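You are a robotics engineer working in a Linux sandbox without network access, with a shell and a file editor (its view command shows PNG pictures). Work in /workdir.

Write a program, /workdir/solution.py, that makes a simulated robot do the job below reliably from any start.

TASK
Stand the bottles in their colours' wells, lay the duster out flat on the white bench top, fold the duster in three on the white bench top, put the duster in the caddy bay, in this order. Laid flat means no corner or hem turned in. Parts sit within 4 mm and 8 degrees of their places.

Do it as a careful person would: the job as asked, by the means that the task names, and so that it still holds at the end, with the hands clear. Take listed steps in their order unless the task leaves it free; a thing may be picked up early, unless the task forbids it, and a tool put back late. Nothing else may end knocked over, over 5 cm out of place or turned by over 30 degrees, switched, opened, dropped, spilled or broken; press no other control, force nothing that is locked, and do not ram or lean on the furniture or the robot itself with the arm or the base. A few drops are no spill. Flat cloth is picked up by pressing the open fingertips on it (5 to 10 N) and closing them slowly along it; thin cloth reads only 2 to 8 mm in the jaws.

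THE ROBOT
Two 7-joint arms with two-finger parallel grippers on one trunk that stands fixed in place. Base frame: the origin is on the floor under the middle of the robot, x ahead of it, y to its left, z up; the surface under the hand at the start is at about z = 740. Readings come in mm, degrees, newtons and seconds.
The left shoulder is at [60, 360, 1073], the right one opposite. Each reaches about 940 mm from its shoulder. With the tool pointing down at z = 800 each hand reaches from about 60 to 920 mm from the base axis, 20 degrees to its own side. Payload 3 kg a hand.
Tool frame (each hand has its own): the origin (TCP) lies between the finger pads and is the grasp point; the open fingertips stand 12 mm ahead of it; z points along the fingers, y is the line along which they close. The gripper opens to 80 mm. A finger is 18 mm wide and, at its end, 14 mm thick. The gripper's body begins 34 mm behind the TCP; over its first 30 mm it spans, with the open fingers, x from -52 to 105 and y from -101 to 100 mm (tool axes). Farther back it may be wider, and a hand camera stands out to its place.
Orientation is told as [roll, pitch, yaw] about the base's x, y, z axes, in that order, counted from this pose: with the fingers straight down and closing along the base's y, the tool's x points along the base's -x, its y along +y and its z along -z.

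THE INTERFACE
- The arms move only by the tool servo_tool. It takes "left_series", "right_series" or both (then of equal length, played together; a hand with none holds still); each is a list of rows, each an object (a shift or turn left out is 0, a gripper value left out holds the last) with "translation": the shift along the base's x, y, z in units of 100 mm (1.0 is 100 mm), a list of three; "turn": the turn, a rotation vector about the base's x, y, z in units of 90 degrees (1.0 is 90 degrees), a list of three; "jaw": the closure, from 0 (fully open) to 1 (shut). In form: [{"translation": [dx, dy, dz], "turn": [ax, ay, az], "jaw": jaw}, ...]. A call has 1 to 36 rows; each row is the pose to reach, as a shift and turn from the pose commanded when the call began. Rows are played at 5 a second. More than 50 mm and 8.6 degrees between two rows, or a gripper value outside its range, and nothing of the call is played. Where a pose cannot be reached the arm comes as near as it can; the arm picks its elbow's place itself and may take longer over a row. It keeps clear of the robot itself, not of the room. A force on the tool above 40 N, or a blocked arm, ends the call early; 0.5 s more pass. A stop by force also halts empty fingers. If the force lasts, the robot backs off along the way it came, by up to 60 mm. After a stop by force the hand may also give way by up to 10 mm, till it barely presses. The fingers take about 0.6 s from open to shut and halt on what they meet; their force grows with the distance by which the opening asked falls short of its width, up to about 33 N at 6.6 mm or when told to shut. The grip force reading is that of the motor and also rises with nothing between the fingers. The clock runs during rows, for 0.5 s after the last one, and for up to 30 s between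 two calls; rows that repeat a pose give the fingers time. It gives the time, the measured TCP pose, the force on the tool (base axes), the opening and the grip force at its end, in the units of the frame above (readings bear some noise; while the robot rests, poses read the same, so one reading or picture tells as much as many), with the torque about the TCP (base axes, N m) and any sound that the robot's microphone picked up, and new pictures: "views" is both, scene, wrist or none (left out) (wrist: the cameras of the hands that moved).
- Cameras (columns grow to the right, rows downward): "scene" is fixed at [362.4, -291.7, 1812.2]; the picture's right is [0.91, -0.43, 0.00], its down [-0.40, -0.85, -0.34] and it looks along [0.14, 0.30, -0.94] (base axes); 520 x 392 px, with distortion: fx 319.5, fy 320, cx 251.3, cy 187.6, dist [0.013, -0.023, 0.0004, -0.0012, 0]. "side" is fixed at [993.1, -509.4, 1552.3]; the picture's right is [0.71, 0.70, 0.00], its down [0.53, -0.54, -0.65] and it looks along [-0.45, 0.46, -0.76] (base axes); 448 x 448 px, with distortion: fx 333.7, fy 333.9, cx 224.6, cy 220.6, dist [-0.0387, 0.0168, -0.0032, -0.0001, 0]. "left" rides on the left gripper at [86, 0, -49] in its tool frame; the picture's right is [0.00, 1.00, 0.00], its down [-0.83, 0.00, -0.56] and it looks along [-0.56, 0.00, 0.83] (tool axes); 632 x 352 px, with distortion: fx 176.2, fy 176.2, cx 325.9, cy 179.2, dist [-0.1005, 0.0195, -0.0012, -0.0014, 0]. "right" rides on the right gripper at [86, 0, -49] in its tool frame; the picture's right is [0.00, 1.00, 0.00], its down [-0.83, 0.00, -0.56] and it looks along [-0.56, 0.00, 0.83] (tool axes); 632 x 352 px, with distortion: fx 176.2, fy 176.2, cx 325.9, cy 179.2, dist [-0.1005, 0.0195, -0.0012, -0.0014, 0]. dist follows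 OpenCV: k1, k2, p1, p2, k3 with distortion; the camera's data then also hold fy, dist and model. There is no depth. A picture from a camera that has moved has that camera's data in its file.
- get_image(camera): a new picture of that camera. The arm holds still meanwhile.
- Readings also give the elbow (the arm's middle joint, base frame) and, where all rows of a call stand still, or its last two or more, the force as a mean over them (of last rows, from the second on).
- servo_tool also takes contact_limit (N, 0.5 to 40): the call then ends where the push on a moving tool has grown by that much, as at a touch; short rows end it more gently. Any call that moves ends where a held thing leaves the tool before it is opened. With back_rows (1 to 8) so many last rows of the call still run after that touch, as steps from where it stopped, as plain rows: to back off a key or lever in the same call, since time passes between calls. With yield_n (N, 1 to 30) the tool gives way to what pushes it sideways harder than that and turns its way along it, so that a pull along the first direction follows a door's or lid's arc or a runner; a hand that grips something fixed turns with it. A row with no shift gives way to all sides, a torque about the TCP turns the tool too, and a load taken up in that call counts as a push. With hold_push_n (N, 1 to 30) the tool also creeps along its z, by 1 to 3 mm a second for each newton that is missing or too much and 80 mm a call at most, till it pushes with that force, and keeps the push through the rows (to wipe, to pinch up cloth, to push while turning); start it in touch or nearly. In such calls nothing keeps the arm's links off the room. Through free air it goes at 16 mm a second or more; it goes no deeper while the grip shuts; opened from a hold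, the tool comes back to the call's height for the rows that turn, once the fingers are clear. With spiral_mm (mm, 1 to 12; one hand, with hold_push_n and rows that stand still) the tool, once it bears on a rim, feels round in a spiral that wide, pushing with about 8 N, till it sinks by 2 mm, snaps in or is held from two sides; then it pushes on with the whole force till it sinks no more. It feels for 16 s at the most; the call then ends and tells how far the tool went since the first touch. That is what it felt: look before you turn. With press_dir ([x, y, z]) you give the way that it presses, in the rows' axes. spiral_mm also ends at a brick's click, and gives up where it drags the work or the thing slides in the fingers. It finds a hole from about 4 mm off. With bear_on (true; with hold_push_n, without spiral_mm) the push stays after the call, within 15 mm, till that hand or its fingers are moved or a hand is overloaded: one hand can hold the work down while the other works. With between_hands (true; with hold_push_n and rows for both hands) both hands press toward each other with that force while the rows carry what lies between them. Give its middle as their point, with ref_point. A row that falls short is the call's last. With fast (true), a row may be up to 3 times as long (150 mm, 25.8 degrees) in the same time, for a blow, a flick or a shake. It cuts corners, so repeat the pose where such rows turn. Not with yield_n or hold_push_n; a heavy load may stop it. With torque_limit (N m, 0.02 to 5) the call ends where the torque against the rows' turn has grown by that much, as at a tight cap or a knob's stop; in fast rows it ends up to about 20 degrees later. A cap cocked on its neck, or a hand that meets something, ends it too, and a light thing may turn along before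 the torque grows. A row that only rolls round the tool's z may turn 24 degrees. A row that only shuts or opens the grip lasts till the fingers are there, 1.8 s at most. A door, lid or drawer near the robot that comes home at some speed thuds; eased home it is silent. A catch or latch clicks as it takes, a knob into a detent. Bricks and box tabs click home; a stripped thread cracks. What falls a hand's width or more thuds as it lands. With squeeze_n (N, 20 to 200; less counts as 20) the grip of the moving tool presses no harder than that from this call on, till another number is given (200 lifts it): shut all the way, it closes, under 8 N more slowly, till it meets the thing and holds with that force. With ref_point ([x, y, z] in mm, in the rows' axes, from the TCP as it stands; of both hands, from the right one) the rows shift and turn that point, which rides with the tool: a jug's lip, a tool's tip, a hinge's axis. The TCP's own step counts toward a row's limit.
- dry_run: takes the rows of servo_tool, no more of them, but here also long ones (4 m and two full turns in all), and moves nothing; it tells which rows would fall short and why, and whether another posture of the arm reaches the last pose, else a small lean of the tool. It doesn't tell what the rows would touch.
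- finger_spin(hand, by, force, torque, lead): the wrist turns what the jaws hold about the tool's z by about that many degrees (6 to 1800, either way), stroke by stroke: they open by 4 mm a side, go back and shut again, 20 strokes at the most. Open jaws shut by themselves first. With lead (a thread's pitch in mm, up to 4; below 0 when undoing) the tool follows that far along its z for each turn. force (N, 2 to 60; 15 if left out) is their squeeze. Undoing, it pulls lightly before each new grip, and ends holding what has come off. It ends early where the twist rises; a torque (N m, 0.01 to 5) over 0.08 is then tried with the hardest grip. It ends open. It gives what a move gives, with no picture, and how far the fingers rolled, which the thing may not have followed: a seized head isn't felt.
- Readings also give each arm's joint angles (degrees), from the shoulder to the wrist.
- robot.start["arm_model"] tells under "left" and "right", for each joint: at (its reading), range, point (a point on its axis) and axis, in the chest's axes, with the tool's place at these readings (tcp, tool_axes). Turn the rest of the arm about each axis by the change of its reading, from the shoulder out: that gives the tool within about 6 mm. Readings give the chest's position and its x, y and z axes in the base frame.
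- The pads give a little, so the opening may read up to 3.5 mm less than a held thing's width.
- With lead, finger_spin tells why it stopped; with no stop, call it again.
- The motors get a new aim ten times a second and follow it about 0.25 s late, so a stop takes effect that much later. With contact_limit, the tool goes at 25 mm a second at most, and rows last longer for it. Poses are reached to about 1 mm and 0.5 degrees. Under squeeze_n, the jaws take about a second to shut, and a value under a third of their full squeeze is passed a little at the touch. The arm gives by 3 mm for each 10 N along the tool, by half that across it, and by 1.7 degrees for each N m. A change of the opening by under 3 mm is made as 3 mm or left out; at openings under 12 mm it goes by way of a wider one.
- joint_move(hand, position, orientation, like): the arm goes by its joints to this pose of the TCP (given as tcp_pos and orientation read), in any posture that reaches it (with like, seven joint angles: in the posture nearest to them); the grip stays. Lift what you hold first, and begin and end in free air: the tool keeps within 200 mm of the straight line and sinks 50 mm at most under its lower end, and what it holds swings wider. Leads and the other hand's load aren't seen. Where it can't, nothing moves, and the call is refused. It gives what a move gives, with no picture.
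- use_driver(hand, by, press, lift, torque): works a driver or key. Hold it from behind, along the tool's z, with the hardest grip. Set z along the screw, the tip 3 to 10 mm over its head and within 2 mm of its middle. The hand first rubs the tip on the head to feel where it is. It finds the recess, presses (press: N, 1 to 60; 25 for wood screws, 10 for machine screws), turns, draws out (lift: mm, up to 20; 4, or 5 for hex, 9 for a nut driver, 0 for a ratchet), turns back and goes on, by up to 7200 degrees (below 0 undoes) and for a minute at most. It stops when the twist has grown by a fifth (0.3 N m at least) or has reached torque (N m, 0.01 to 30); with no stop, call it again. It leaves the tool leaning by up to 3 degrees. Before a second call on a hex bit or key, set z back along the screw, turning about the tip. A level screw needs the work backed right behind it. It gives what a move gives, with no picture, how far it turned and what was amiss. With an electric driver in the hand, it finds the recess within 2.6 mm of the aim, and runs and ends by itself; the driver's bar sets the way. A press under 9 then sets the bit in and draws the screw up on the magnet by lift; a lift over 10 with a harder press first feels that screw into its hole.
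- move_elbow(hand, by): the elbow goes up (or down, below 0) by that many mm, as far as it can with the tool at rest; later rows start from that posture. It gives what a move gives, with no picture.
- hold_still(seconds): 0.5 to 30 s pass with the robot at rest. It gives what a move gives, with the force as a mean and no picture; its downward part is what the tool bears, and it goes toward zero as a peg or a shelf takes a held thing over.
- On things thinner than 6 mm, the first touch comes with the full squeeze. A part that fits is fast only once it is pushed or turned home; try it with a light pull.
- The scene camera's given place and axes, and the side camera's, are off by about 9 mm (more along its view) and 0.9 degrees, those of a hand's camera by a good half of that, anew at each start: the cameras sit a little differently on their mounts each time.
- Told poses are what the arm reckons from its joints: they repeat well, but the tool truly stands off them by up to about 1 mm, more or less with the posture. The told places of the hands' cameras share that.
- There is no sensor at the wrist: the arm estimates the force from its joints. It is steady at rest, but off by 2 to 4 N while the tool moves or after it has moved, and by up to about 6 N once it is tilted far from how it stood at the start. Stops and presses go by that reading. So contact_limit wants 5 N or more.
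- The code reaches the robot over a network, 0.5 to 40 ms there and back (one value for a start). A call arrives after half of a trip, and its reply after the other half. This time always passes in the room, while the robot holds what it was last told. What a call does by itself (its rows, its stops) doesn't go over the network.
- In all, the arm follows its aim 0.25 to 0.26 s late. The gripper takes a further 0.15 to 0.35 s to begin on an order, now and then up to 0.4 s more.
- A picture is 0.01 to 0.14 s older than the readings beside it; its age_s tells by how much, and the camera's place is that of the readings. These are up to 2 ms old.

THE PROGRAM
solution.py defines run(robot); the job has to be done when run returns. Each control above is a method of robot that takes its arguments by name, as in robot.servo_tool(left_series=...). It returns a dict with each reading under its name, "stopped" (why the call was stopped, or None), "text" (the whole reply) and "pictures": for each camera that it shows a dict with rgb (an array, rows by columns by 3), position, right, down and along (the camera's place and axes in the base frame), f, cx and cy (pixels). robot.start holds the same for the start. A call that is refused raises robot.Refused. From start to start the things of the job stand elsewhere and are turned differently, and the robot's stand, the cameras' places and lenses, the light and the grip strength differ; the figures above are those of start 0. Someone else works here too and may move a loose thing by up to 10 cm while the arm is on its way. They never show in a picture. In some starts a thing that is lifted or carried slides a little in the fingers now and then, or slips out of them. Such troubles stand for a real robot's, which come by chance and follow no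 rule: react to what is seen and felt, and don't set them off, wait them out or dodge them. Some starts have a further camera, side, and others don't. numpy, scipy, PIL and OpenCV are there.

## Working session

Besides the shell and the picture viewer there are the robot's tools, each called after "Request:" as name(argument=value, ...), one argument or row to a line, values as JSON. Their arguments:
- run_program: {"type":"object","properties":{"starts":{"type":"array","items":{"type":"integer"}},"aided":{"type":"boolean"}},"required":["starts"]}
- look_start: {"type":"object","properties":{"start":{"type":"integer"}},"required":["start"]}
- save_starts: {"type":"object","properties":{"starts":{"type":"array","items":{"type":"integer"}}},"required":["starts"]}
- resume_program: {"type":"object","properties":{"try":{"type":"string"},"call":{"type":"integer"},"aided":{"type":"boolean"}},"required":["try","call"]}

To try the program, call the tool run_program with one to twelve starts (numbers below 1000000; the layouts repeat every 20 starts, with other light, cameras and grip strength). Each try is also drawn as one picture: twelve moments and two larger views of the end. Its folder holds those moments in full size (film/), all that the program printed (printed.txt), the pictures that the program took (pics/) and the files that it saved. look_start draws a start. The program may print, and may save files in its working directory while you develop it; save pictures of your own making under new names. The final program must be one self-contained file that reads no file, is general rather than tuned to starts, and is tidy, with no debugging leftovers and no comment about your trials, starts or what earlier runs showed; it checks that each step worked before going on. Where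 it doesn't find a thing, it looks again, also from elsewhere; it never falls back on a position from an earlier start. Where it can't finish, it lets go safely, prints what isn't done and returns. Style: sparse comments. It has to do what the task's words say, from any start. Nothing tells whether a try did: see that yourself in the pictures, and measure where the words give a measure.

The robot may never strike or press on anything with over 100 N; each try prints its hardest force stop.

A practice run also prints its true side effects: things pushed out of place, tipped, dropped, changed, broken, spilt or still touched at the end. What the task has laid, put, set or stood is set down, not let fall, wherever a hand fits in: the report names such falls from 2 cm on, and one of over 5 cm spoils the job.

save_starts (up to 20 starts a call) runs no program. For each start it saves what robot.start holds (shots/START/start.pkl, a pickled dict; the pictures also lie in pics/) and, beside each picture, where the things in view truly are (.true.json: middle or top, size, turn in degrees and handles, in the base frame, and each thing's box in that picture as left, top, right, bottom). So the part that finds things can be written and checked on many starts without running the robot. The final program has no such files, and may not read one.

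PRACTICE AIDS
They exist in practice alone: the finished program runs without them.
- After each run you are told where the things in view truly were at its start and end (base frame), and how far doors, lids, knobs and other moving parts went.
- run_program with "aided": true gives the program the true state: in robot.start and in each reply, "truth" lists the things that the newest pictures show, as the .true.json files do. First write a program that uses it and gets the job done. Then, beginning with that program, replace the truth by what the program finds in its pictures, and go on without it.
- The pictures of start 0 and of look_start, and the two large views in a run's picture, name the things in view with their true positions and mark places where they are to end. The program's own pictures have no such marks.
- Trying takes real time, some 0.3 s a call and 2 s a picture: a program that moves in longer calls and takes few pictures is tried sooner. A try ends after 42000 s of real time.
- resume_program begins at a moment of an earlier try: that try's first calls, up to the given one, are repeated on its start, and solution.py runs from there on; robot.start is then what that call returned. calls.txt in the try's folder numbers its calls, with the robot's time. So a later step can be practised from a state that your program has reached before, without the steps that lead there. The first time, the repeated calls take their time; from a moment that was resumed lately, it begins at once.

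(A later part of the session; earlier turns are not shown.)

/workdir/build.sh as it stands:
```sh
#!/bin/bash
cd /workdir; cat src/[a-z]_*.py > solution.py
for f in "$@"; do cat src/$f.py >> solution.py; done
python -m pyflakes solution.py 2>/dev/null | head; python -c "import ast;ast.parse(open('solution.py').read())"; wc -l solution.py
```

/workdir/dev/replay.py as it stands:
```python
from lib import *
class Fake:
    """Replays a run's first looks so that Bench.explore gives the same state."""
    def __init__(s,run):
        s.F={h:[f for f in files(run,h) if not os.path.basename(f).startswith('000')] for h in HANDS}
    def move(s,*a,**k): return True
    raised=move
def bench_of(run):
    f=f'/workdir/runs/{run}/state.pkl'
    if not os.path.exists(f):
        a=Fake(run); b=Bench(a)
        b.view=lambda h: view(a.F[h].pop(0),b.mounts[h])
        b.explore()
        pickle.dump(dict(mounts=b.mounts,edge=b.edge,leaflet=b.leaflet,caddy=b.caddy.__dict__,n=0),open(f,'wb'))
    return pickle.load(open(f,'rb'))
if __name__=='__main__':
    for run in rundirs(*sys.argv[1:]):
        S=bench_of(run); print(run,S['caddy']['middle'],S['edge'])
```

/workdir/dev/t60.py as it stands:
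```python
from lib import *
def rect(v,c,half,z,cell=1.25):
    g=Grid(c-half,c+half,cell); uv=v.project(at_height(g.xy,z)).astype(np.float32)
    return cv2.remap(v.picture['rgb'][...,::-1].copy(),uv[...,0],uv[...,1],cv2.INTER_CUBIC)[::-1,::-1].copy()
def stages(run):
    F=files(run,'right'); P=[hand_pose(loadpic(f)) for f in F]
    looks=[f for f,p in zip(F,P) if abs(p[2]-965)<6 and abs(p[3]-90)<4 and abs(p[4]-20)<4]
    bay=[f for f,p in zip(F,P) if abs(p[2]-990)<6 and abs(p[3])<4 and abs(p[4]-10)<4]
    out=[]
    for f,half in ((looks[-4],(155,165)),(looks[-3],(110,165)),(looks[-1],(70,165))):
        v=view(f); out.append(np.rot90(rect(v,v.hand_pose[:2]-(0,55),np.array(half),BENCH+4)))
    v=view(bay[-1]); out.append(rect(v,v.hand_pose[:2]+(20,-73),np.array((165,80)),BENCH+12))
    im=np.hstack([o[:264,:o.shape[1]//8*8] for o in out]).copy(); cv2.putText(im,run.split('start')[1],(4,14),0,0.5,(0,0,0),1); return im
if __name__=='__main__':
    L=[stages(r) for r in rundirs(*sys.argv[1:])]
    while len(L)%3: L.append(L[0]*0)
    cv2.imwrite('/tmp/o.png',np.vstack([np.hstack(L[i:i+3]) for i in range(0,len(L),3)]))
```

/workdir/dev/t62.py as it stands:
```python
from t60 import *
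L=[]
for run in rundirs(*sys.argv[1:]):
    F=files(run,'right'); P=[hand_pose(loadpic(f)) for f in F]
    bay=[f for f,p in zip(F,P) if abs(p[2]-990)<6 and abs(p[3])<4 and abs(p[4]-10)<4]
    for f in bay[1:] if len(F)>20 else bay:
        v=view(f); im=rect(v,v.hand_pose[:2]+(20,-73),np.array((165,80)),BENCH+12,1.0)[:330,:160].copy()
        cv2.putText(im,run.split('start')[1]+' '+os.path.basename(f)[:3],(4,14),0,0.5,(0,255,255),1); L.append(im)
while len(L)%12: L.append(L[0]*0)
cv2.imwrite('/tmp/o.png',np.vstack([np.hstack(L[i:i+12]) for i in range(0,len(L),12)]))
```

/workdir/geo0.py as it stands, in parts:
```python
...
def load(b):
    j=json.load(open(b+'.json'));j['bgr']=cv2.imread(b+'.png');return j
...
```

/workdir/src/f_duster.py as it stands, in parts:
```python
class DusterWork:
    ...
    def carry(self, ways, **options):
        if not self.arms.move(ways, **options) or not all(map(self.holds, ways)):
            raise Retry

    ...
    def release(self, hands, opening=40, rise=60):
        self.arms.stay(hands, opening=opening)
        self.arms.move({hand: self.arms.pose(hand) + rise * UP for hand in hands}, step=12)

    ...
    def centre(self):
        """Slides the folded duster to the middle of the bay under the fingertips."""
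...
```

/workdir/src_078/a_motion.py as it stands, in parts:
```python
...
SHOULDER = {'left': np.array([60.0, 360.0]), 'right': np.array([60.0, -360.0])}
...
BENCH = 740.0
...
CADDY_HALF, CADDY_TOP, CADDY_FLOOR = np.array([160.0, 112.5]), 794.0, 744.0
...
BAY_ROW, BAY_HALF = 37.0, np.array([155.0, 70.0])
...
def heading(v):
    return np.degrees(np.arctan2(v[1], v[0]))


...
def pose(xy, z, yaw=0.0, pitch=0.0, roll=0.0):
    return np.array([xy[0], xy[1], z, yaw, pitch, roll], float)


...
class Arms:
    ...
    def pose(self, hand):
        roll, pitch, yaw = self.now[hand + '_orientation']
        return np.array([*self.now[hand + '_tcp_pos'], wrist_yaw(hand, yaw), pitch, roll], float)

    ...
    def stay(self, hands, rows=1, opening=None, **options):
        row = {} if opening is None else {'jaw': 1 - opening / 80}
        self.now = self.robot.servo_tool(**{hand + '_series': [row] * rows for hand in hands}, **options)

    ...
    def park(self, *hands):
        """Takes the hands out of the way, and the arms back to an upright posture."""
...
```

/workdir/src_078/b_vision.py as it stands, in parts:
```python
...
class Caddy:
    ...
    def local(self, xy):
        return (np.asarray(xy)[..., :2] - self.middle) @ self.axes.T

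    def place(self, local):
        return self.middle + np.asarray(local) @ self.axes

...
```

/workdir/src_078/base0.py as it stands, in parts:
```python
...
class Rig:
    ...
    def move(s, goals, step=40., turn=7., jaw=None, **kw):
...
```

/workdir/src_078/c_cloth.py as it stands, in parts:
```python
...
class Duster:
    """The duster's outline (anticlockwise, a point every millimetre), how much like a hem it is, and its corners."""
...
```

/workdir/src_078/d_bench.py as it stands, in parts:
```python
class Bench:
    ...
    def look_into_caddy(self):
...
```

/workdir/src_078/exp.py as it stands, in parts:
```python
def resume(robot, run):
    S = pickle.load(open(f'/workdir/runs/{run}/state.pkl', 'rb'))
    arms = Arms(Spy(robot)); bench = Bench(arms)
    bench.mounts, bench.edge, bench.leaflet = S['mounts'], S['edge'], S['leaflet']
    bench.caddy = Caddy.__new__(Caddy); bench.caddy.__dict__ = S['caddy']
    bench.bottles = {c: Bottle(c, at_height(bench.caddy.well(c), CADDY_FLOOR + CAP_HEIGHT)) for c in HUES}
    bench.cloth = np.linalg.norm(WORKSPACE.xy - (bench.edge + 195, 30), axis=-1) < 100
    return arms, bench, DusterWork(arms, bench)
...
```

```bash
cd /workdir; diff src_069/f_duster.py src/f_duster.py; cat src/c_cloth.py; cat src/debug.py
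```

```text
16,17c16,17
<         for _ in range(8):
<             self.lay_flat()
---
>         for again in range(8):
>             self.lay_flat(overturn=again > 0)
35c35
<             if self.folded_to(thirds - 1):
---
>             if self.folded_to(thirds - 1, (1 if thirds == 3 else -1, 0)):
46c46
<             if (-15 < duster.width - width < 30 and -8 < duster.length - length < 40
---
>             if (-15 < duster.width - width < 30 and -14 < duster.length - length < 40
51,52c51,52
<     def folded_to(self, thirds):
<         return self.thirds() == thirds and self.duster.flap((1 if thirds == 2 else -1, 0)) > 0.22 * self.depth
---
>     def folded_to(self, thirds, direction):
>         return self.thirds() == thirds and self.duster.flap(direction) > 0.2 * self.depth
132c132
<     def release(self, hands, opening=40):
---
>     def release(self, hands, opening=40, rise=60):
134c134
<         self.arms.move({hand: self.arms.pose(hand) + 60 * UP for hand in hands}, step=12)
---
>         self.arms.move({hand: self.arms.pose(hand) + rise * UP for hand in hands}, step=12)
262,263c262,270
<     def lay_flat(self):
<         smoothed = doubted = missed = plain = stuck = openness = 0
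---
>     def turn_crosswise(self, bite):
>         """Spreads the duster anew by its left or right side; tells whether it could."""
>         outline = self.duster.outline
>         return any(self.spread(a, b, bite, overturn) for overturn in (False, True)
>                    for _, a, b in self.duster.sides() if abs(unit(outline[b] - outline[a])[0]) > 0.9)
> 
>     def lay_flat(self, overturn):
>         """Spreads and smooths the duster till it lies flat; with overturn, on its other face."""
>         smoothed = doubted = turned = missed = plain = stuck = openness = 0
265c272
<         for _ in range(30):
---
>         for _ in range(40):
270a278,282
>                     crosswise = abs(duster.long_axis[1]) > 0.7
>                     turned += not crosswise
>                     if not crosswise and turned <= 3 and self.turn_crosswise(Bite(15, 3 * turned, PINCH)):
>                         smoothed = 0
>                         continue
274d285
<                         crosswise = abs(duster.long_axis[1]) > 0.7
287,289c298,300
<                     overturn = duster.turned_under(a, b) or plain > 2 or stuck > missed
<                     if (dragged or self.in_place() or score > sides[0][0] - 0.3) and self.spread(a, b, bite, overturn):
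<                         dragged, plain = False, 0 if overturn else plain + 1
---
>                     over = overturn or duster.turned_under(a, b) or plain > 2 or stuck > missed
>                     if (dragged or self.in_place() or score > sides[0][0] - 0.3) and self.spread(a, b, bite, over):
>                         dragged, overturn, plain = False, False, 0 if over else plain + 1
336c347,349
<         arms.move({hand: place + 140 * UP}, opening=50)
---
>         views = self.bench.look({hand: [place + 140 * UP, place + 70 * UP]}, opening=50)
>         if duster.differs(Duster(views, place[:2], caddy, BENCH + 5), place[:2]) > 0.17:
>             raise Retry
338c351
<         yaw, start, end = heading(-caddy.axes[1]), 52 + self.span / 4, 30 - self.span / 2
---
>         yaw, start, end = heading(-caddy.axes[1]), 52 + self.span / 4, 38 - self.span / 2
346c359,360
<         self.release([hand])
---
>         self.release([hand], rise=22)
>         self.release([hand], 72, rise=38)
350a365,366
>         if self.holds(hand):
>             raise Retry
360c376
<             if self.thirds() != 1 or caddy.in_bay(duster.outline).min() < -8:
---
>             if not self.folded_to(1, caddy.axes[1]) or caddy.in_bay(duster.outline).min() < -8:
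362,363c378,380
<             extent = np.percentile(caddy.local(duster.grid.xy[duster.mask]), (3, 97), axis=0)
<             first, shift = first or duster, caddy.place((1.5, BAY_ROW + 0.7)) - caddy.place(extent.mean(0))
---
>             x, y = caddy.local(duster.grid.xy[duster.mask]).T
>             middle = caddy.place((np.percentile(x, (1, 99)).mean(), y.mean()))
>             first, shift = first or duster, caddy.place((1.2, BAY_ROW + 0.6)) - middle
365c382
<             if nudges == 3 or duster.width > first.width + 5 or (np.linalg.norm(shift) < 2.5 and abs(turn) < 4):
---
>             if nudges == 4 or duster.width > first.width + 5 or (np.linalg.norm(shift) < 1.6 and abs(turn) < 4):


def cloth_mask(views, grid, caddy, z=BENCH + 4):
    """The largest red patch on the bench or in the bay on which the views agree."""
    layers = np.array([view.sample(view.colour('red'), at_height(grid.xy, z)) for view in views])
    seen = np.isfinite(layers).any(0)
    red = seen & (np.nan_to_num(layers, nan=1).min(0) > 0.5)
    red &= (caddy.distance(grid.xy) > 200) | (caddy.local(grid.xy)[..., 1] > BAY_ROW - BAY_HALF[1])
    labels, count = ndimage.label(ndimage.binary_opening(red))
    sizes = np.bincount(labels.ravel())[1:] * grid.cell ** 2
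    if not count or sizes.max() < 3500:
        return np.zeros_like(red)
    return ndimage.binary_fill_holes(labels == 1 + sizes.argmax())


def without_notches(mask, span):
    closed = mask.astype(np.uint8)
    for angle in range(0, 180, 9):
        stroke = np.zeros((span + 1,) * 2, np.uint8)
        cv2.line(stroke, *(np.round(span / 2 * (1 + side * toward(angle))).astype(int) for side in (-1, 1)), 1)
        closed |= cv2.morphologyEx(mask.astype(np.uint8), cv2.MORPH_CLOSE, stroke | stroke[::-1, ::-1])
    return closed


class Duster:
    """The duster's outline (anticlockwise, a point every millimetre), how much like a hem it is, and its corners."""

    def __init__(self, views, near, caddy, z=BENCH + 3):
        grid = Grid(near - 330, near + 330, 1.0)
        mask = cloth_mask(views, grid, caddy, z)
        if not mask.any():
            raise Retry
        contour = max(cv2.findContours(without_notches(mask, 38), cv2.RETR_EXTERNAL, cv2.CHAIN_APPROX_NONE)[0], key=len)
        rim = ndimage.gaussian_filter1d(grid.low + contour[:, 0, ::-1], 2, axis=0, mode='wrap')
        run = np.cumsum(np.linalg.norm(rim - np.roll(rim, 1, 0), axis=1))
        self.outline = np.stack([np.interp(np.arange(run[-1]), run, axis, period=run[-1]) for axis in rim.T], 1)
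        self.polygon = self.outline.astype(np.float32)
        self.area = cv2.contourArea(self.polygon)

        middle, size, turn = cv2.minAreaRect(self.polygon)
        self.middle, (self.width, self.length) = np.array(middle), sorted(size)
        self.long_axis = toward(turn + 90 * (size[1] > size[0]))

        hue = known_mean([view.sample((view.hue + 180) % 360 + view.hidden, at_height(grid.xy, z)) for view in views])
        self.grid, self.mask = grid, mask
        self.hem_map = ramp(np.nan_to_num(hue - np.median(hue[mask])), 1.5, 3.5) * mask
        self.inward = across((np.roll(self.outline, -3, 0) - np.roll(self.outline, 3, 0)).T).T / 6
        band = self.outline + 2.5 * self.inward
        shown = np.flatnonzero(grid.read(mask, band))
        self.hem = np.interp(np.arange(len(band)), shown, grid.read(self.hem_map, band[shown]), period=len(band))

        ahead = heading((np.roll(self.outline, -20, 0) - self.outline).T)
        self.bend = bend = (ahead - np.roll(ahead, 20) + 180) % 360 - 180
        self.corners = np.flatnonzero((bend == ndimage.maximum_filter1d(bend, 51, mode='wrap')) & (bend > 35))

    def part(self, start, length):
        return (start + np.arange(0, length, np.sign(length))) % len(self.outline)

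    def depth(self, xy):
        return cv2.pointPolygonTest(self.polygon, (float(xy[0]), float(xy[1])), True)

    def corner(self, index, way=1, skip=5):
        """A corner's tip, the way along the side that leaves it anticlockwise (1) or clockwise (-1), and inward."""
        lines = []
        for sense in (way, -way):
            points = self.outline[self.part(index + skip * sense, 28 * sense)]
            lines.append((points.mean(0), unit(points[14:].mean(0) - points[:14].mean(0))))
        along = lines[0][1]
        normals = np.array([across(direction) for _, direction in lines])
        offsets = [(point - self.outline[index]) @ normal for (point, _), normal in zip(lines, normals)]
        tip = self.outline[index] + np.linalg.solve(normals.T @ normals + 0.05 * np.eye(2), offsets @ normals)
        return tip, along, way * across(along)

    def likeliest_corner(self):
        return self.outline[(ndimage.uniform_filter1d(self.hem, 50, mode='wrap') + self.bend / 150).argmax()]

    def blunt_corners(self):
        return [index for index in self.corners if self.depth(self.corner(index, skip=24)[0]) < -8]

    def hold(self, index, way, bite):
        """Where, and at which yaw, both fingertips stand on the cloth beside a corner, closing across its side."""
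        tip, along, inward = self.corner(index, way)
        places = [tip + run * along + (bite.inset + bite.opening / 2) * inward for run in range(bite.run, 50, 3)]
        on_cloth = (xy for xy in places if self.depth(xy + (bite.opening / 2 + 7) * inward) > 9)
        return next(on_cloth, places[-1]), heading(along)

    def sides(self):
        """Pairs of corners, with a score for being the two ends of one hem, the best first."""
        found = []
        for a, b in itertools.permutations(self.corners, 2):
            length, chord = (b - a) % len(self.outline), np.linalg.norm(self.outline[b] - self.outline[a])
            if 90 < chord < 1.1 * DUSTER_LENGTH and length < len(self.outline) / 2:
                ends = sum(self.hem[self.part(k + 4 * way, 30 * way)].mean() for k in (a, b) for way in (1, -1))
                misfit = max(DUSTER_LENGTH - chord, 0) / 200 + max(length - DUSTER_LENGTH, 0) / 40
                found.append((4 * self.hem[self.part(a, length)].mean() + ends - misfit, a, b))
        return sorted(found, reverse=True)

    def differs(self, other, xy):
        """The share of this point's surroundings where only one of two sightings shows cloth."""
        around = Grid(xy - 70, xy + 70, 2.0).xy
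        return np.mean(self.grid.read(self.mask, around) != other.grid.read(other.mask, around))

    def openness(self):
        return self.area / (DUSTER_LENGTH * DUSTER_WIDTH)

    def creases(self):
        """The stretches of the outline that are a fold rather than hem."""
        labels, count = ndimage.label(ndimage.uniform_filter1d(self.hem, 8, mode='wrap') < 0.3)
        cut_off = [self.part(index - 20, 40) for index in self.blunt_corners()]
        stretches = (np.flatnonzero(labels == k + 1) for k in range(count))
        return [stretch for stretch in stretches if len(stretch) > 28 or np.isin(stretch, cut_off).any()]

    def turned_under(self, a, b):
        """Whether the folds away from this side mostly have their flap, with its hem, hidden underneath."""
        rays = self.outline + np.arange(7, 80)[:, None, None] * self.inward
        inner = ndimage.distance_transform_edt(self.mask) > 8
        on_top = self.grid.read(blur(self.hem_map, 1.5) * inner, rays).max(0) > 0.6
        free = self.part(b, (a - b) % len(self.outline))
        return sum(np.isin(stretch, free).sum() * np.sign(0.5 - on_top[stretch].mean()) for stretch in self.creases()) > 0

    def flap(self, direction):
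        """How far the top layer reaches, at the least, in this direction from its fold to its hem."""
        between_ends = np.abs((self.outline - self.middle) @ self.long_axis) < self.length / 2 - 25
        rays = self.outline[between_ends & (self.inward @ direction > 0.8)] + np.arange(8, 130)[:, None, None] * direction
        ended = (self.grid.read(blur(self.hem_map, 1.5), rays) > 0.5) | ~self.grid.read(self.mask, rays)
        return 8 + np.percentile(np.cumprod(~ended, 0).sum(0), 5) if rays.size else 0


import time, pickle, traceback, sys
np.set_printoptions(precision=1, suppress=True, linewidth=190)
LOG = open('log.txt', 'w')
def log(*a): print(*a, file=LOG, flush=True)
def fmt(x):
    if isinstance(x, Bottle): return f'<{x.colour} {x.cap} ax{(x.axis*57.3)[:2]} q={x.quality:.2f}>'
    if isinstance(x, np.ndarray): return str(x).replace('\n', '') if x.size < 40 else f'arr{x.shape}'
    if isinstance(x, (list, tuple)): return '[' + ','.join(fmt(y) for y in x[:9]) + ']'
    if isinstance(x, dict): return '{' + ','.join(f'{k}:{fmt(v)}' for k, v in x.items()) + '}'
    if isinstance(x, (float, np.floating)): return f'{x:.2f}'
    if isinstance(x, View): return 'V%s' % getattr(x, 'n', '')
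    if hasattr(x, 'dbg'): return x.dbg()
    return str(x)[:40]
DEPTH = [0]; G = {}
def trace(cls, name, pre=True):
    f = getattr(cls, name) if cls else globals()[name]
    def w(*a, **k):
        args = fmt(a[1:] if cls else a)
        if pre: log('  ' * DEPTH[0] + f'{name}{args}')
        DEPTH[0] += 1
        try: r = f(*a, **k)
        except (Retry, Failed) as e:
            if not hasattr(e, 'seen'):
                e.seen = 1; tb = traceback.extract_tb(e.__traceback__)[-1]; m = f'!! {type(e).__name__} {e} in {tb.name}:{tb.lineno} call {G["n"]}'; log(m); print(f'!{tb.name}@{G["n"]}', end=' ')
            raise
        finally: DEPTH[0] -= 1
        if r is not None or not pre: log('  ' * DEPTH[0] + f'{name}{"" if pre else args} -> {fmt(r)}')
        return r
    if cls: setattr(cls, name, w)
    else: globals()[name] = w
class Spy:
    def __init__(s, robot): s.r = robot; s.start = robot.start; s.Refused = robot.Refused; G['n'] = G.get('n0', 0); G['spy'] = s; s.T = {}
    def __getattr__(s, name):
        def call(**k):
            r = getattr(s.r, name)(**k); G['n'] += 1
            if name == 'dry_run': log('  ' * DEPTH[0] + f'#{G["n"]} dry', {a: str(b)[:200] for a, b in r.items() if 'short' in a}); return r
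            t = '  ' * DEPTH[0] + f'#{G["n"]} t={r.get("time")} '
            for h in HANDS:
                if h + '_series' in k: t += f'{h[0]}{len(k[h+"_series"])} {np.array(r[h+"_tcp_pos"])}{np.array(r[h+"_orientation"])[::-1].round()} F{np.array(r[h+"_contact_force"]).round()} w={r[h+"_gripper_width"]} q3={r[h+"_joint angles"][2]:.0f} '
            extra = {a: str(b)[:150] for a, b in r.items() if a not in s.start and a not in ('text', 'stopped', 'truth', 'pictures') and 'mean' not in a and 'allow' not in a and 'stop' not in a}
            log(t, (r['stopped'] or '')[:110], extra or '')
            if r['stopped'] and 'left the tool' in r['stopped']: print(f'SLIP@{G["n"]}', end=' ')
            if r.get('pictures'):
                for th in r.get('truth', []):
                    key = th.get('own_corners') or [th.get('centre'), th.get('tilt')]
                    if s.T.get(th['name'], (None,))[0] != key and 'centre' in th: log('  ' * DEPTH[0] + '   TRUE', th['name'], th['centre'], th.get('tilt', ''), th.get('own_corners', ''), th.get('lies_open', ''), th.get('top_z', ''))
                    s.T[th['name']] = (key, th)
            return r
        return call
_view = Bench.view
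def view(self, hand):
    v = _view(self, hand); v.n = f'{G["n"]}{hand[0]}'
    pickle.dump(({**v.picture, 'rgb': cv2.imencode('.png', v.picture['rgb'][..., ::-1])[1]}, v.hand_pose, self.arms.width(hand), self.mounts[hand], {k: t[1] for k, t in G['spy'].T.items()}), open(f'v{G["n"]:03d}{hand[0]}.pkl', 'wb'))
    return v
Bench.view = view
def save_state(bench, name='state.pkl'):
    pickle.dump(dict(mounts=bench.mounts, edge=bench.edge, leaflet=bench.leaflet, caddy=bench.caddy.__dict__, n=G['n']), open(name, 'wb'))
for n in ('advance', 'pick', 'carry', 'in_hand', 'set_down', 'insert', 'stand_up', 'let_go', 'relay', 'make_room', 'lay_at', 'can_swing'): trace(BottleWork, n)
for n in ('survey', 'route', 'free_spot'): trace(Bench, n)
for n in ('fit_well', 'find_bottle', 'find_leaflet', 'find_edge', 'fit_mount'): trace(None, n, False)
trace(Caddy, 'follow')
def _dbg(s): return f'<D mid{s.middle} {s.length:.0f}x{s.width:.0f} ax{heading(s.long_axis):.0f} open={s.openness():.3f} nc={len(s.corners)} hem={s.hem.mean():.2f}>'
Duster.dbg = _dbg
for n in [n for n, f in vars(DusterWork).items() if callable(f) and n not in ('__init__', 'carry', 'spot', 'run', 'holds', 'has_room', 'press', 'release', 'grips', 'abreast', 'hoist', 'thirds', 'can_take', 'plan_fold', 'in_place')]: trace(DusterWork, n)
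_look = DusterWork.look
def look(self, *a, **k):
    d = _look(self, *a, **k); t = G['spy'].T.get('duster', (0, {}))[1]
    print(f'L{G["n"]} {d.length:.0f}x{d.width:.0f} o={d.openness():.2f}/{t.get("lies_open")} c{len(d.corners)} k{sum(map(len, d.creases()))} b{len(d.blunt_corners())} z{t.get("top_z", 740) - 740:.0f}', end='; ')
    G.setdefault('looks', []).append((G['n'], d.middle)); pickle.dump(G['looks'], open('looks.pkl', 'wb'))
    return d
DusterWork.look = look
def _say(name, f):
    g = getattr(DusterWork, name)
    def w(self, *a, **k):
        print(f(*a), end=' '); return g(self, *a, **k)
    setattr(DusterWork, name, w)
_say('drag', lambda *a: 'DRAG'); _say('smooth', lambda *a: 'SMOOTH'); _say('fold', lambda *a: 'FOLD'); _say('hang_out', lambda *a: 'HANG'); _say('stow', lambda *a: 'STOW')
_say('take', lambda g, i: '<%.0f>' % heading(-across(g['left'][2] - g['right'][2])))
_say('spread', lambda *a: 'FLIP' if a[-1] else 'SAME')
_flap = Duster.flap
def flap(self, d):
    r = _flap(self, d); print(f'flap {r:.0f}', end=' '); return r
Duster.flap = flap
_init = Duster.__init__
def init(self, views, near, caddy, z=BENCH + 3):
    _init(self, views, near, caddy, z)
    if z > BENCH + 5:
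        t = G['spy'].T.get('duster', (0, {'centre': [0, 0]}))[1]
        print('BAY', (caddy.local(self.middle) - (0, BAY_ROW)).round(), (caddy.local(t['centre']) - (0, BAY_ROW)).round(), f'{self.length:.0f}x{self.width:.0f} a{heading(self.long_axis):.0f}', t.get('lies_open'), end='; ')
Duster.__init__ = init
_differs = Duster.differs
def differs(self, *a):
    r = _differs(self, *a); print(f'diff {r:.3f}', end=' '); return r
Duster.differs = differs
_say('turn_crosswise', lambda *a: 'TURN')
```

```bash
cd /workdir/dev; python t60.py 78 260 261 262 263 264 266 267 268 269 270 271; python replay.py 78 263 264 266 268 271; for s in 263 264 266 268 271; do echo == $s; wc -l ../runs/078_start$s/calls.txt; done; sed -n 245,275p ../runs/078_start263/calls.txt | cut -c1-200
```

```text
078_start263 [ 425.07 -400.16] 216.0
078_start264 [ 574.08 -399.4 ] 368.0
078_start266 [ 475.21 -350.15] 268.0
078_start268 [ 624.74 -399.68] 416.0
078_start271 [ 425.06 -300.1 ] 220.0
== 263
283 ../runs/078_start263/calls.txt
== 264
308 ../runs/078_start264/calls.txt
== 266
295 ../runs/078_start266/calls.txt
== 268
281 ../runs/078_start268/calls.txt
== 271
249 ../runs/078_start271/calls.txt
245 590.5 s servo_tool
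246 594.7 s servo_tool
247 596.8 s servo_tool
248 597.7 s servo_tool
249 601.2 s servo_tool
250 603.2 s servo_tool
251 607.2 s servo_tool
252 611.3 s servo_tool
253 613.2 s servo_tool
254 614.9 s servo_tool
255 616.6 s servo_tool
256 618.0 s servo_tool
257 618.9 s servo_tool
258 626.6 s servo_tool
259 634.2 s servo_tool
260 641.3 s servo_tool
261 642.6 s servo_tool
262 643.5 s servo_tool
263 644.7 s servo_tool
264 646.0 s servo_tool
265 647.5 s servo_tool
266 653.7 s servo_tool
267 654.4 s servo_tool
268 656.0 s servo_tool
269 657.3 s servo_tool
270 660.8 s servo_tool
271 662.8 s servo_tool
272 668.5 s servo_tool
273 671.0 s servo_tool
274 673.1 s servo_tool
275 674.6 s servo_tool
```

View /tmp/o.png

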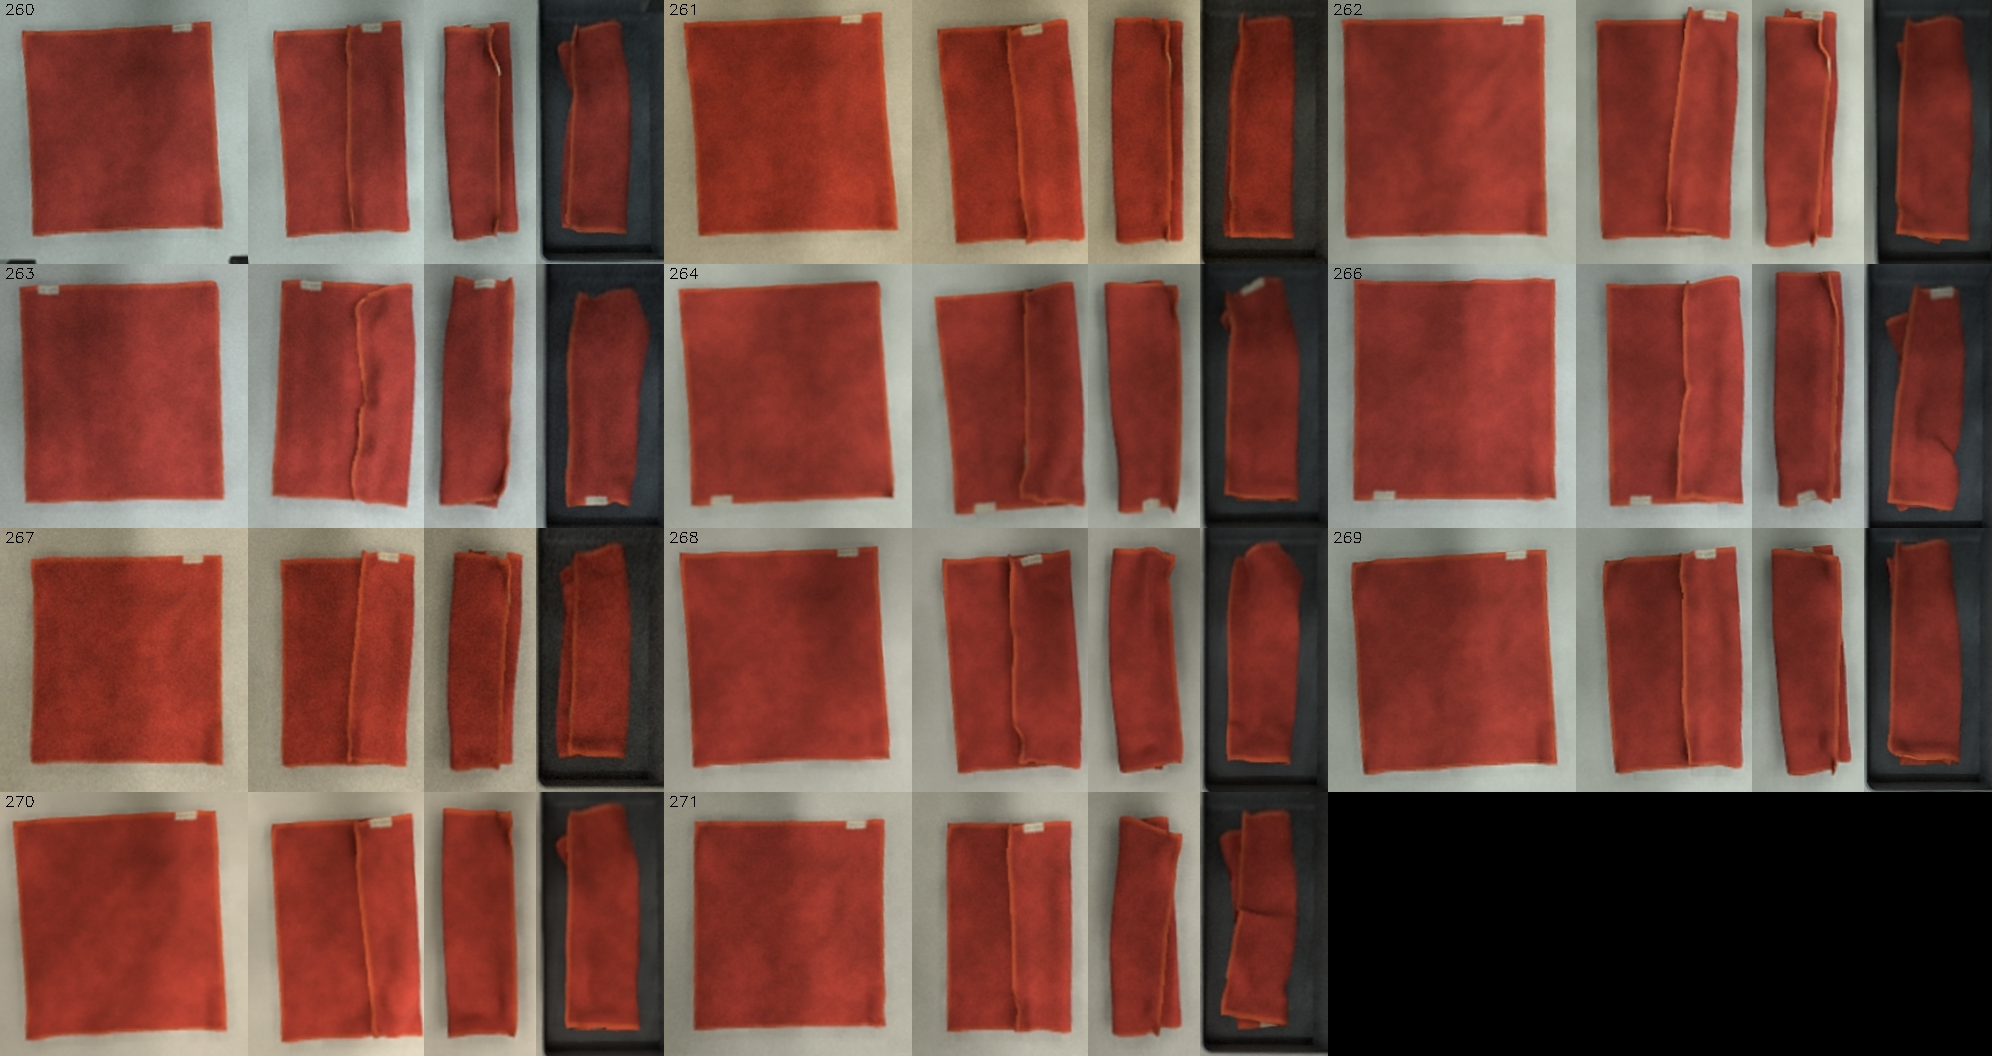

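```bash
cd /workdir; cat > src/run_h.py <<'EOF'


def run(robot):
    import json
    P = json.load(open('/workdir/dev/par.json'))
    def off(run):
        S = pickle.load(open(f'/workdir/runs/{run}/state.pkl', 'rb'))
        return np.linalg.norm(S['caddy']['middle'] + (119.5, 43) - robot.start['right_tcp_pos'][:2])
    run = min(P['runs'], key=off); print(run, round(off(run)))
    arms, bench, d = resume(robot, run); caddy, hand = bench.caddy, 'right'
    d.span, d.depth = 270, 243
    def tell(cam='left'):
        r = arms.robot.get_image(camera=cam); t = [t for t in r['truth'] if t['name'] == 'duster'][0]
        K = np.array([[*(caddy.local(np.array(k)) - (0, BAY_ROW)), k[2] - 744] for k in t['own_corners'] + [t['centre'], arms.pose(hand)[:3]]])
        o = np.argsort(-np.linalg.norm(K[:4] - K[5], axis=1))
        print('hand', *K[5].astype(int), 'tail', *K[sorted(o[:2])].astype(int).tolist(), 'mid', *K[4].astype(int), end=' | ')
    yaw, end = heading(-caddy.axes[1]), P['end'] - d.span / 2
    lean = np.clip((np.linalg.norm(caddy.place((end, BAY_ROW)) - SHOULDER[hand]) - 303) / 3.6, -13, 0)
    way = [pose(caddy.place((x, BAY_ROW + 6)), BENCH + z, yaw, 0, roll) for x, z, roll in eval(P['way'], dict(end=end, lean=lean, span=d.span))]
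    arms.move({'left': pose(caddy.place((0, 370)), 900, 0, 0, -50)})
    tell()
    if P.get('steps'):
        for w in way:
            d.carry({hand: w}, step=P['step']); tell()
    else:
        d.carry({hand: way}, step=P['step']); tell()
    d.release([hand], rise=22)
    d.release([hand], 72, rise=38)
    pat = [pose(caddy.place((end + x, BAY_ROW + y)), CADDY_FLOOR + z, yaw, 0, lean)
           for x, y, z in ((11, -6, 52), (-3, 20, 47), (-10, 32, 34), (-11, 33, 20))]
    arms.stay([hand], opening=0)
    arms.move({hand: pat}, step=4, contact_limit=10, rest=1)
    d.release([hand], 0)
    d.near = caddy.place((0, BAY_ROW)); arms.park('left')
    if P.get('centre'): d.centre()
    else: Duster(bench.look_into_caddy(), d.near, caddy, CADDY_FLOOR + 10)
EOF
cat > dev/par.json <<'EOF'
{"runs":["078_start263","078_start264","078_start266","078_start268","078_start271"],"end":38,"step":12,"steps":1,
"way":"[(119.5,span+6,0),(88,240,0),(57,204,lean/3),(25,168,lean/2),(-22,114,lean*.75),(end+28,60,lean),(end,32,lean)]"}
EOF
./build.sh debug exp run_h; for s in 263:260 264:278 266:266 268:256 271:227; do n=${s#*:}; sed -n "$((n-2)),$((n+1))p" runs/078_start${s%:*}/calls.txt | tr '\n' ';'; echo; done; cd dev; python t62.py 78 263 264 266 268 271
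```

```text
1824 solution.py
258 626.6 s servo_tool;259 634.2 s servo_tool;260 641.3 s servo_tool;261 642.6 s servo_tool;
276 663.0 s servo_tool;277 663.8 s servo_tool;278 670.9 s servo_tool;279 672.4 s servo_tool;
264 593.5 s servo_tool;265 594.2 s servo_tool;266 601.4 s servo_tool;267 602.7 s servo_tool;
254 590.4 s servo_tool;255 598.1 s servo_tool;256 605.3 s servo_tool;257 606.4 s servo_tool;
225 549.1 s servo_tool;226 556.6 s servo_tool;227 563.8 s servo_tool;228 569.3 s servo_tool;
```

View /tmp/o.png

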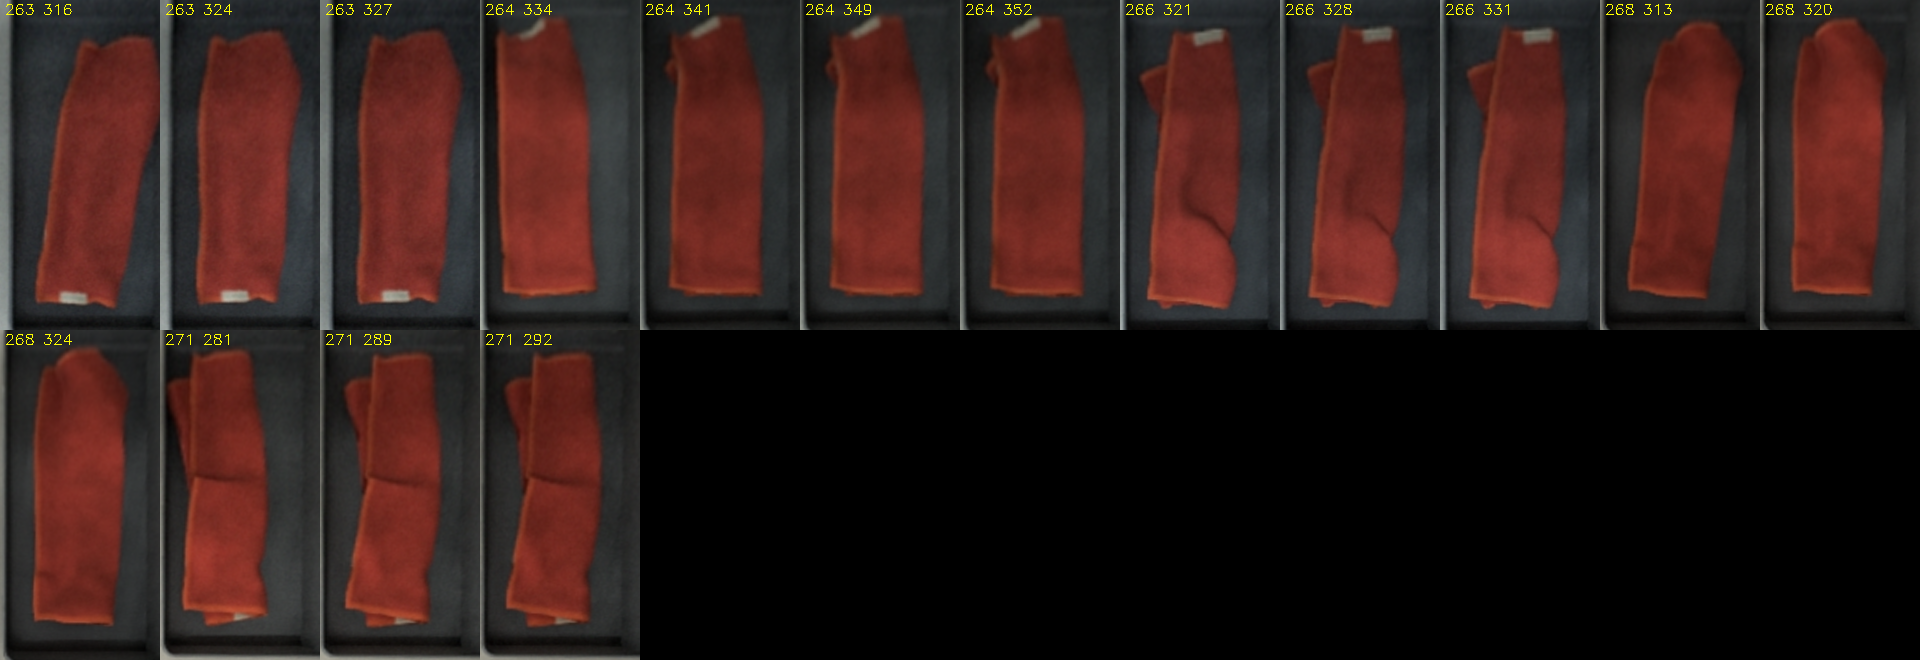

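Request:
resume_program(
  try="078_start266",
  call=265,
  aided=true,
)

```text
start 266: the program ran to its end; ended at 634 s after 28 calls; force stops 0; side effects: none; picture: runs/079_start266/film.png
truly, at the start (base frame, mm): glass cleaner bottle middle [374.0, 302.0, 818.0], turned -76.0 degrees; bath cleaner bottle middle [570.0, 158.0, 818.0], turned -136.0 degrees; wood polish bottle middle [755.0, 327.0, 818.0], turned -61.0 degrees; air freshener bottle middle [491.0, 305.0, 818.0], turned -178.0 degrees; duster middle [395.0, 160.0, 757.0], its own corners [[417.0, 168.0, 742.0], [485.0, 80.0, 742.0], [358.0, 66.0, 743.0], [295.0, 215.0, 748.0]], 43% lying open; white bench top top [645.0, -50.0, 740.0], turned -90.0 degrees; caddy bay top [475.0, -313.0, 744.0], turned -90.0 degrees; caddy middle [475.0, -350.0, 767.0], turned -90.0 degrees; caddy leaflet middle [871.0, 15.0, 873.0], turned -84.0 degrees
truly, at the end (base frame, mm): glass cleaner bottle middle [591.0, -424.0, 822.0], turned -79.0 degrees; bath cleaner bottle middle [514.0, -424.0, 822.0], turned -136.0 degrees; wood polish bottle middle [438.0, -424.0, 822.0], turned -65.0 degrees; air freshener bottle middle [359.0, -425.0, 822.0], turned 171.0 degrees; duster middle [472.0, -305.0, 753.0], its own corners [[343.0, -330.0, 763.0], [347.0, -268.0, 771.0], [606.0, -268.0, 764.0], [598.0, -320.0, 759.0]], 34% lying open; white bench top top [645.0, -50.0, 740.0], turned -90.0 degrees; caddy bay top [475.0, -313.0, 744.0], turned -90.0 degrees; caddy middle [475.0, -350.0, 767.0], turned -90.0 degrees
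078_start266 1
hand 120 6 326 tail [140, 76, 92] [155, 18, 91] mid 121 16 210 | hand 119 6 272 tail [131, 71, 48] [148, 23, 48] mid 114 14 157 | hand 87 5 235 tail [136, 56, 5] [139, 8, 12] mid 91 11 121 | hand 57 5 200 tail [149, 40, 10] [133, -8, 8] mid 67 8 92 | hand 25 6 164 tail [148, 37, 21] [132, -9, 7] mid 48 8 66 | hand -22 5 109 tail [147, 35, 20] [131, -11, 7] mid 26 7 36 | hand -68 6 56 tail [145, 36, 19] [131, -11, 7] mid 11 7 16 | hand -96 5 28 tail [130, 45, 18] [121, -5, 18] mid -2 7 11 | BAY [1. 9.] [-6.  7.] 270x96 a6 0.34;
```

Request:
resume_program(
  try="078_start271",
  call=226,
  aided=true,
)

```text
start 271: the program ran to its end; ended at 599 s after 28 calls; force stops 0; side effects: none; picture: runs/080_start271/film.png
truly, at the start (base frame, mm): glass cleaner bottle middle [327.0, 363.0, 818.0], turned -76.0 degrees; bath cleaner bottle middle [502.0, 230.0, 818.0], turned 71.0 degrees; wood polish bottle middle [531.0, 332.0, 818.0], turned -161.0 degrees; air freshener bottle middle [447.0, 352.0, 818.0], turned -42.0 degrees; duster middle [334.0, 175.0, 754.0], its own corners [[362.0, 176.0, 742.0], [434.0, 99.0, 742.0], [267.0, 57.0, 742.0], [236.0, 226.0, 749.0]], 48% lying open; white bench top top [595.0, 0.0, 740.0], turned -90.0 degrees; caddy bay top [425.0, -263.0, 744.0], turned -90.0 degrees; caddy leaflet middle [757.0, -30.0, 873.0], turned -102.0 degrees; caddy middle [425.0, -300.0, 767.0], turned -90.0 degrees
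truly, at the end (base frame, mm): glass cleaner bottle middle [541.0, -373.0, 822.0], turned -75.0 degrees; bath cleaner bottle middle [464.0, -373.0, 822.0], turned 71.0 degrees; wood polish bottle middle [386.0, -372.0, 822.0], turned -160.0 degrees; air freshener bottle middle [310.0, -375.0, 822.0], turned -43.0 degrees; duster middle [424.0, -252.0, 753.0], its own corners [[559.0, -218.0, 765.0], [555.0, -259.0, 757.0], [304.0, -273.0, 767.0], [305.0, -214.0, 754.0]], 33% lying open; white bench top top [595.0, 0.0, 740.0], turned -90.0 degrees; caddy bay top [425.0, -263.0, 744.0], turned -90.0 degrees; caddy middle [425.0, -300.0, 767.0], turned -90.0 degrees; caddy leaflet middle [757.0, -30.0, 873.0], turned -102.0 degrees
078_start271 1
hand 120 5 326 tail [149, 51, 76] [148, 5, 78] mid 129 15 210 | hand 119 6 271 tail [143, 43, 27] [140, 2, 27] mid 121 13 155 | hand 87 5 235 tail [145, 50, 9] [138, 11, 7] mid 96 15 121 | hand 57 6 200 tail [134, 50, 20] [131, 9, 13] mid 71 13 91 | hand 24 5 164 tail [132, 48, 21] [129, 7, 13] mid 49 11 65 | hand -21 5 109 tail [133, 46, 21] [129, 5, 12] mid 23 10 35 | hand -69 6 56 tail [133, 45, 21] [129, 4, 13] mid 7 11 16 | hand -97 5 27 tail [133, 45, 21] [129, 4, 13] mid 0 11 10 | BAY [ 2. 14.] [-1. 10.] 272x97 a5 0.33;
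```

Request:
resume_program(
  try="078_start263",
  call=259,
  aided=true,
)

```text
start 263: the program ran to its end; ended at 673 s after 28 calls; force stops 0; side effects: none; picture: runs/081_start263/film.png
truly, at the start (base frame, mm): glass cleaner bottle middle [556.0, 366.0, 818.0], turned 119.0 degrees; bath cleaner bottle middle [463.0, 292.0, 818.0], turned 82.0 degrees; wood polish bottle middle [276.0, 349.0, 818.0], turned 154.0 degrees; air freshener bottle middle [640.0, 155.0, 818.0], turned -7.0 degrees; duster middle [385.0, 106.0, 755.0], its own corners [[400.0, 152.0, 742.0], [493.0, 65.0, 742.0], [396.0, -5.0, 759.0], [280.0, 101.0, 750.0]], 41% lying open; white bench top top [595.0, -100.0, 740.0], turned -90.0 degrees; caddy bay top [425.0, -363.0, 744.0], turned -90.0 degrees; caddy leaflet middle [768.0, -122.0, 873.0], turned -101.0 degrees; caddy middle [425.0, -400.0, 767.0], turned -90.0 degrees
truly, at the end (base frame, mm): glass cleaner bottle middle [540.0, -475.0, 822.0], turned 119.0 degrees; bath cleaner bottle middle [463.0, -473.0, 822.0], turned 82.0 degrees; wood polish bottle middle [386.0, -473.0, 822.0], turned 154.0 degrees; air freshener bottle middle [309.0, -473.0, 822.0], turned -7.0 degrees; duster middle [425.0, -375.0, 755.0], its own corners [[551.0, -398.0, 752.0], [552.0, -361.0, 758.0], [302.0, -315.0, 769.0], [317.0, -378.0, 761.0]], 33% lying open; white bench top top [595.0, -100.0, 740.0], turned -90.0 degrees; caddy bay top [425.0, -363.0, 744.0], turned -90.0 degrees; caddy middle [425.0, -400.0, 767.0], turned -90.0 degrees; caddy leaflet middle [768.0, -122.0, 873.0], turned -101.0 degrees
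078_start263 0
hand 119 5 325 tail [153, -21, 61] [144, 26, 88] mid 117 -2 202 | hand 120 6 272 tail [153, -19, 7] [149, 26, 34] mid 118 -2 149 | hand 87 5 235 tail [148, -26, 2] [141, 13, 18] mid 98 -8 116 | hand 56 5 200 tail [148, -26, 2] [132, 16, 14] mid 84 -6 92 | hand 24 5 163 tail [147, -26, 2] [131, 18, 12] mid 72 -4 71 | hand -21 6 110 tail [137, -23, 6] [129, 14, 14] mid 33 -7 39 | hand -69 5 55 tail [136, -24, 8] [131, 12, 13] mid 17 -7 19 | hand -96 6 28 tail [124, -34, 7] [126, 2, 15] mid -1 -11 13 | BAY [ -2. -12.] [ -0. -12.] 264x92 a171 0.33;
```

Request:
resume_program(
  try="078_start268",
  call=255,
  aided=true,
)

```text
start 268: the program ran to its end; ended at 637 s after 28 calls; force stops 0; side effects: none; picture: runs/082_start268/film.png
truly, at the start (base frame, mm): glass cleaner bottle middle [546.0, 294.0, 818.0], turned -12.0 degrees; bath cleaner bottle middle [801.0, 349.0, 818.0], turned -156.0 degrees; wood polish bottle middle [567.0, 383.0, 818.0], turned 20.0 degrees; air freshener bottle middle [677.0, 252.0, 818.0], turned 51.0 degrees; duster middle [573.0, 108.0, 755.0], its own corners [[589.0, 142.0, 742.0], [671.0, 48.0, 742.0], [567.0, -18.0, 742.0], [459.0, 121.0, 748.0]], 44% lying open; white bench top top [795.0, -100.0, 740.0], turned -90.0 degrees; caddy bay top [625.0, -363.0, 744.0], turned -90.0 degrees; caddy middle [625.0, -400.0, 767.0], turned -90.0 degrees
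truly, at the end (base frame, mm): glass cleaner bottle middle [741.0, -475.0, 822.0], turned -9.0 degrees; bath cleaner bottle middle [664.0, -473.0, 822.0], turned -153.0 degrees; wood polish bottle middle [587.0, -474.0, 822.0], turned 26.0 degrees; air freshener bottle middle [509.0, -474.0, 822.0], turned 45.0 degrees; duster middle [624.0, -377.0, 754.0], its own corners [[756.0, -348.0, 746.0], [738.0, -379.0, 761.0], [498.0, -363.0, 764.0], [505.0, -315.0, 748.0]], 33% lying open; white bench top top [795.0, -100.0, 740.0], turned -90.0 degrees; caddy bay top [625.0, -363.0, 744.0], turned -90.0 degrees; caddy middle [625.0, -400.0, 767.0], turned -90.0 degrees; caddy leaflet middle [1016.0, -62.0, 873.0], turned -94.0 degrees
078_start268 1
hand 119 6 326 tail [117, 45, 82] [137, 14, 86] mid 124 3 208 | hand 119 6 271 tail [135, 52, 32] [125, 7, 30] mid 121 1 154 | hand 88 6 236 tail [96, 27, 2] [121, -1, 5] mid 95 -3 121 | hand 56 5 200 tail [99, 25, 2] [123, -4, 14] mid 68 -9 93 | hand 24 5 164 tail [129, 27, 2] [121, -12, 18] mid 48 -13 68 | hand -22 6 110 tail [129, 19, 2] [115, -13, 19] mid 24 -14 37 | hand -68 5 56 tail [132, 15, 2] [115, -17, 19] mid 9 -14 17 | hand -96 5 29 tail [131, 14, 2] [112, -16, 17] mid -1 -13 11 | BAY [  3. -10.] [ -1. -15.] 267x91 a172 0.33;
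```

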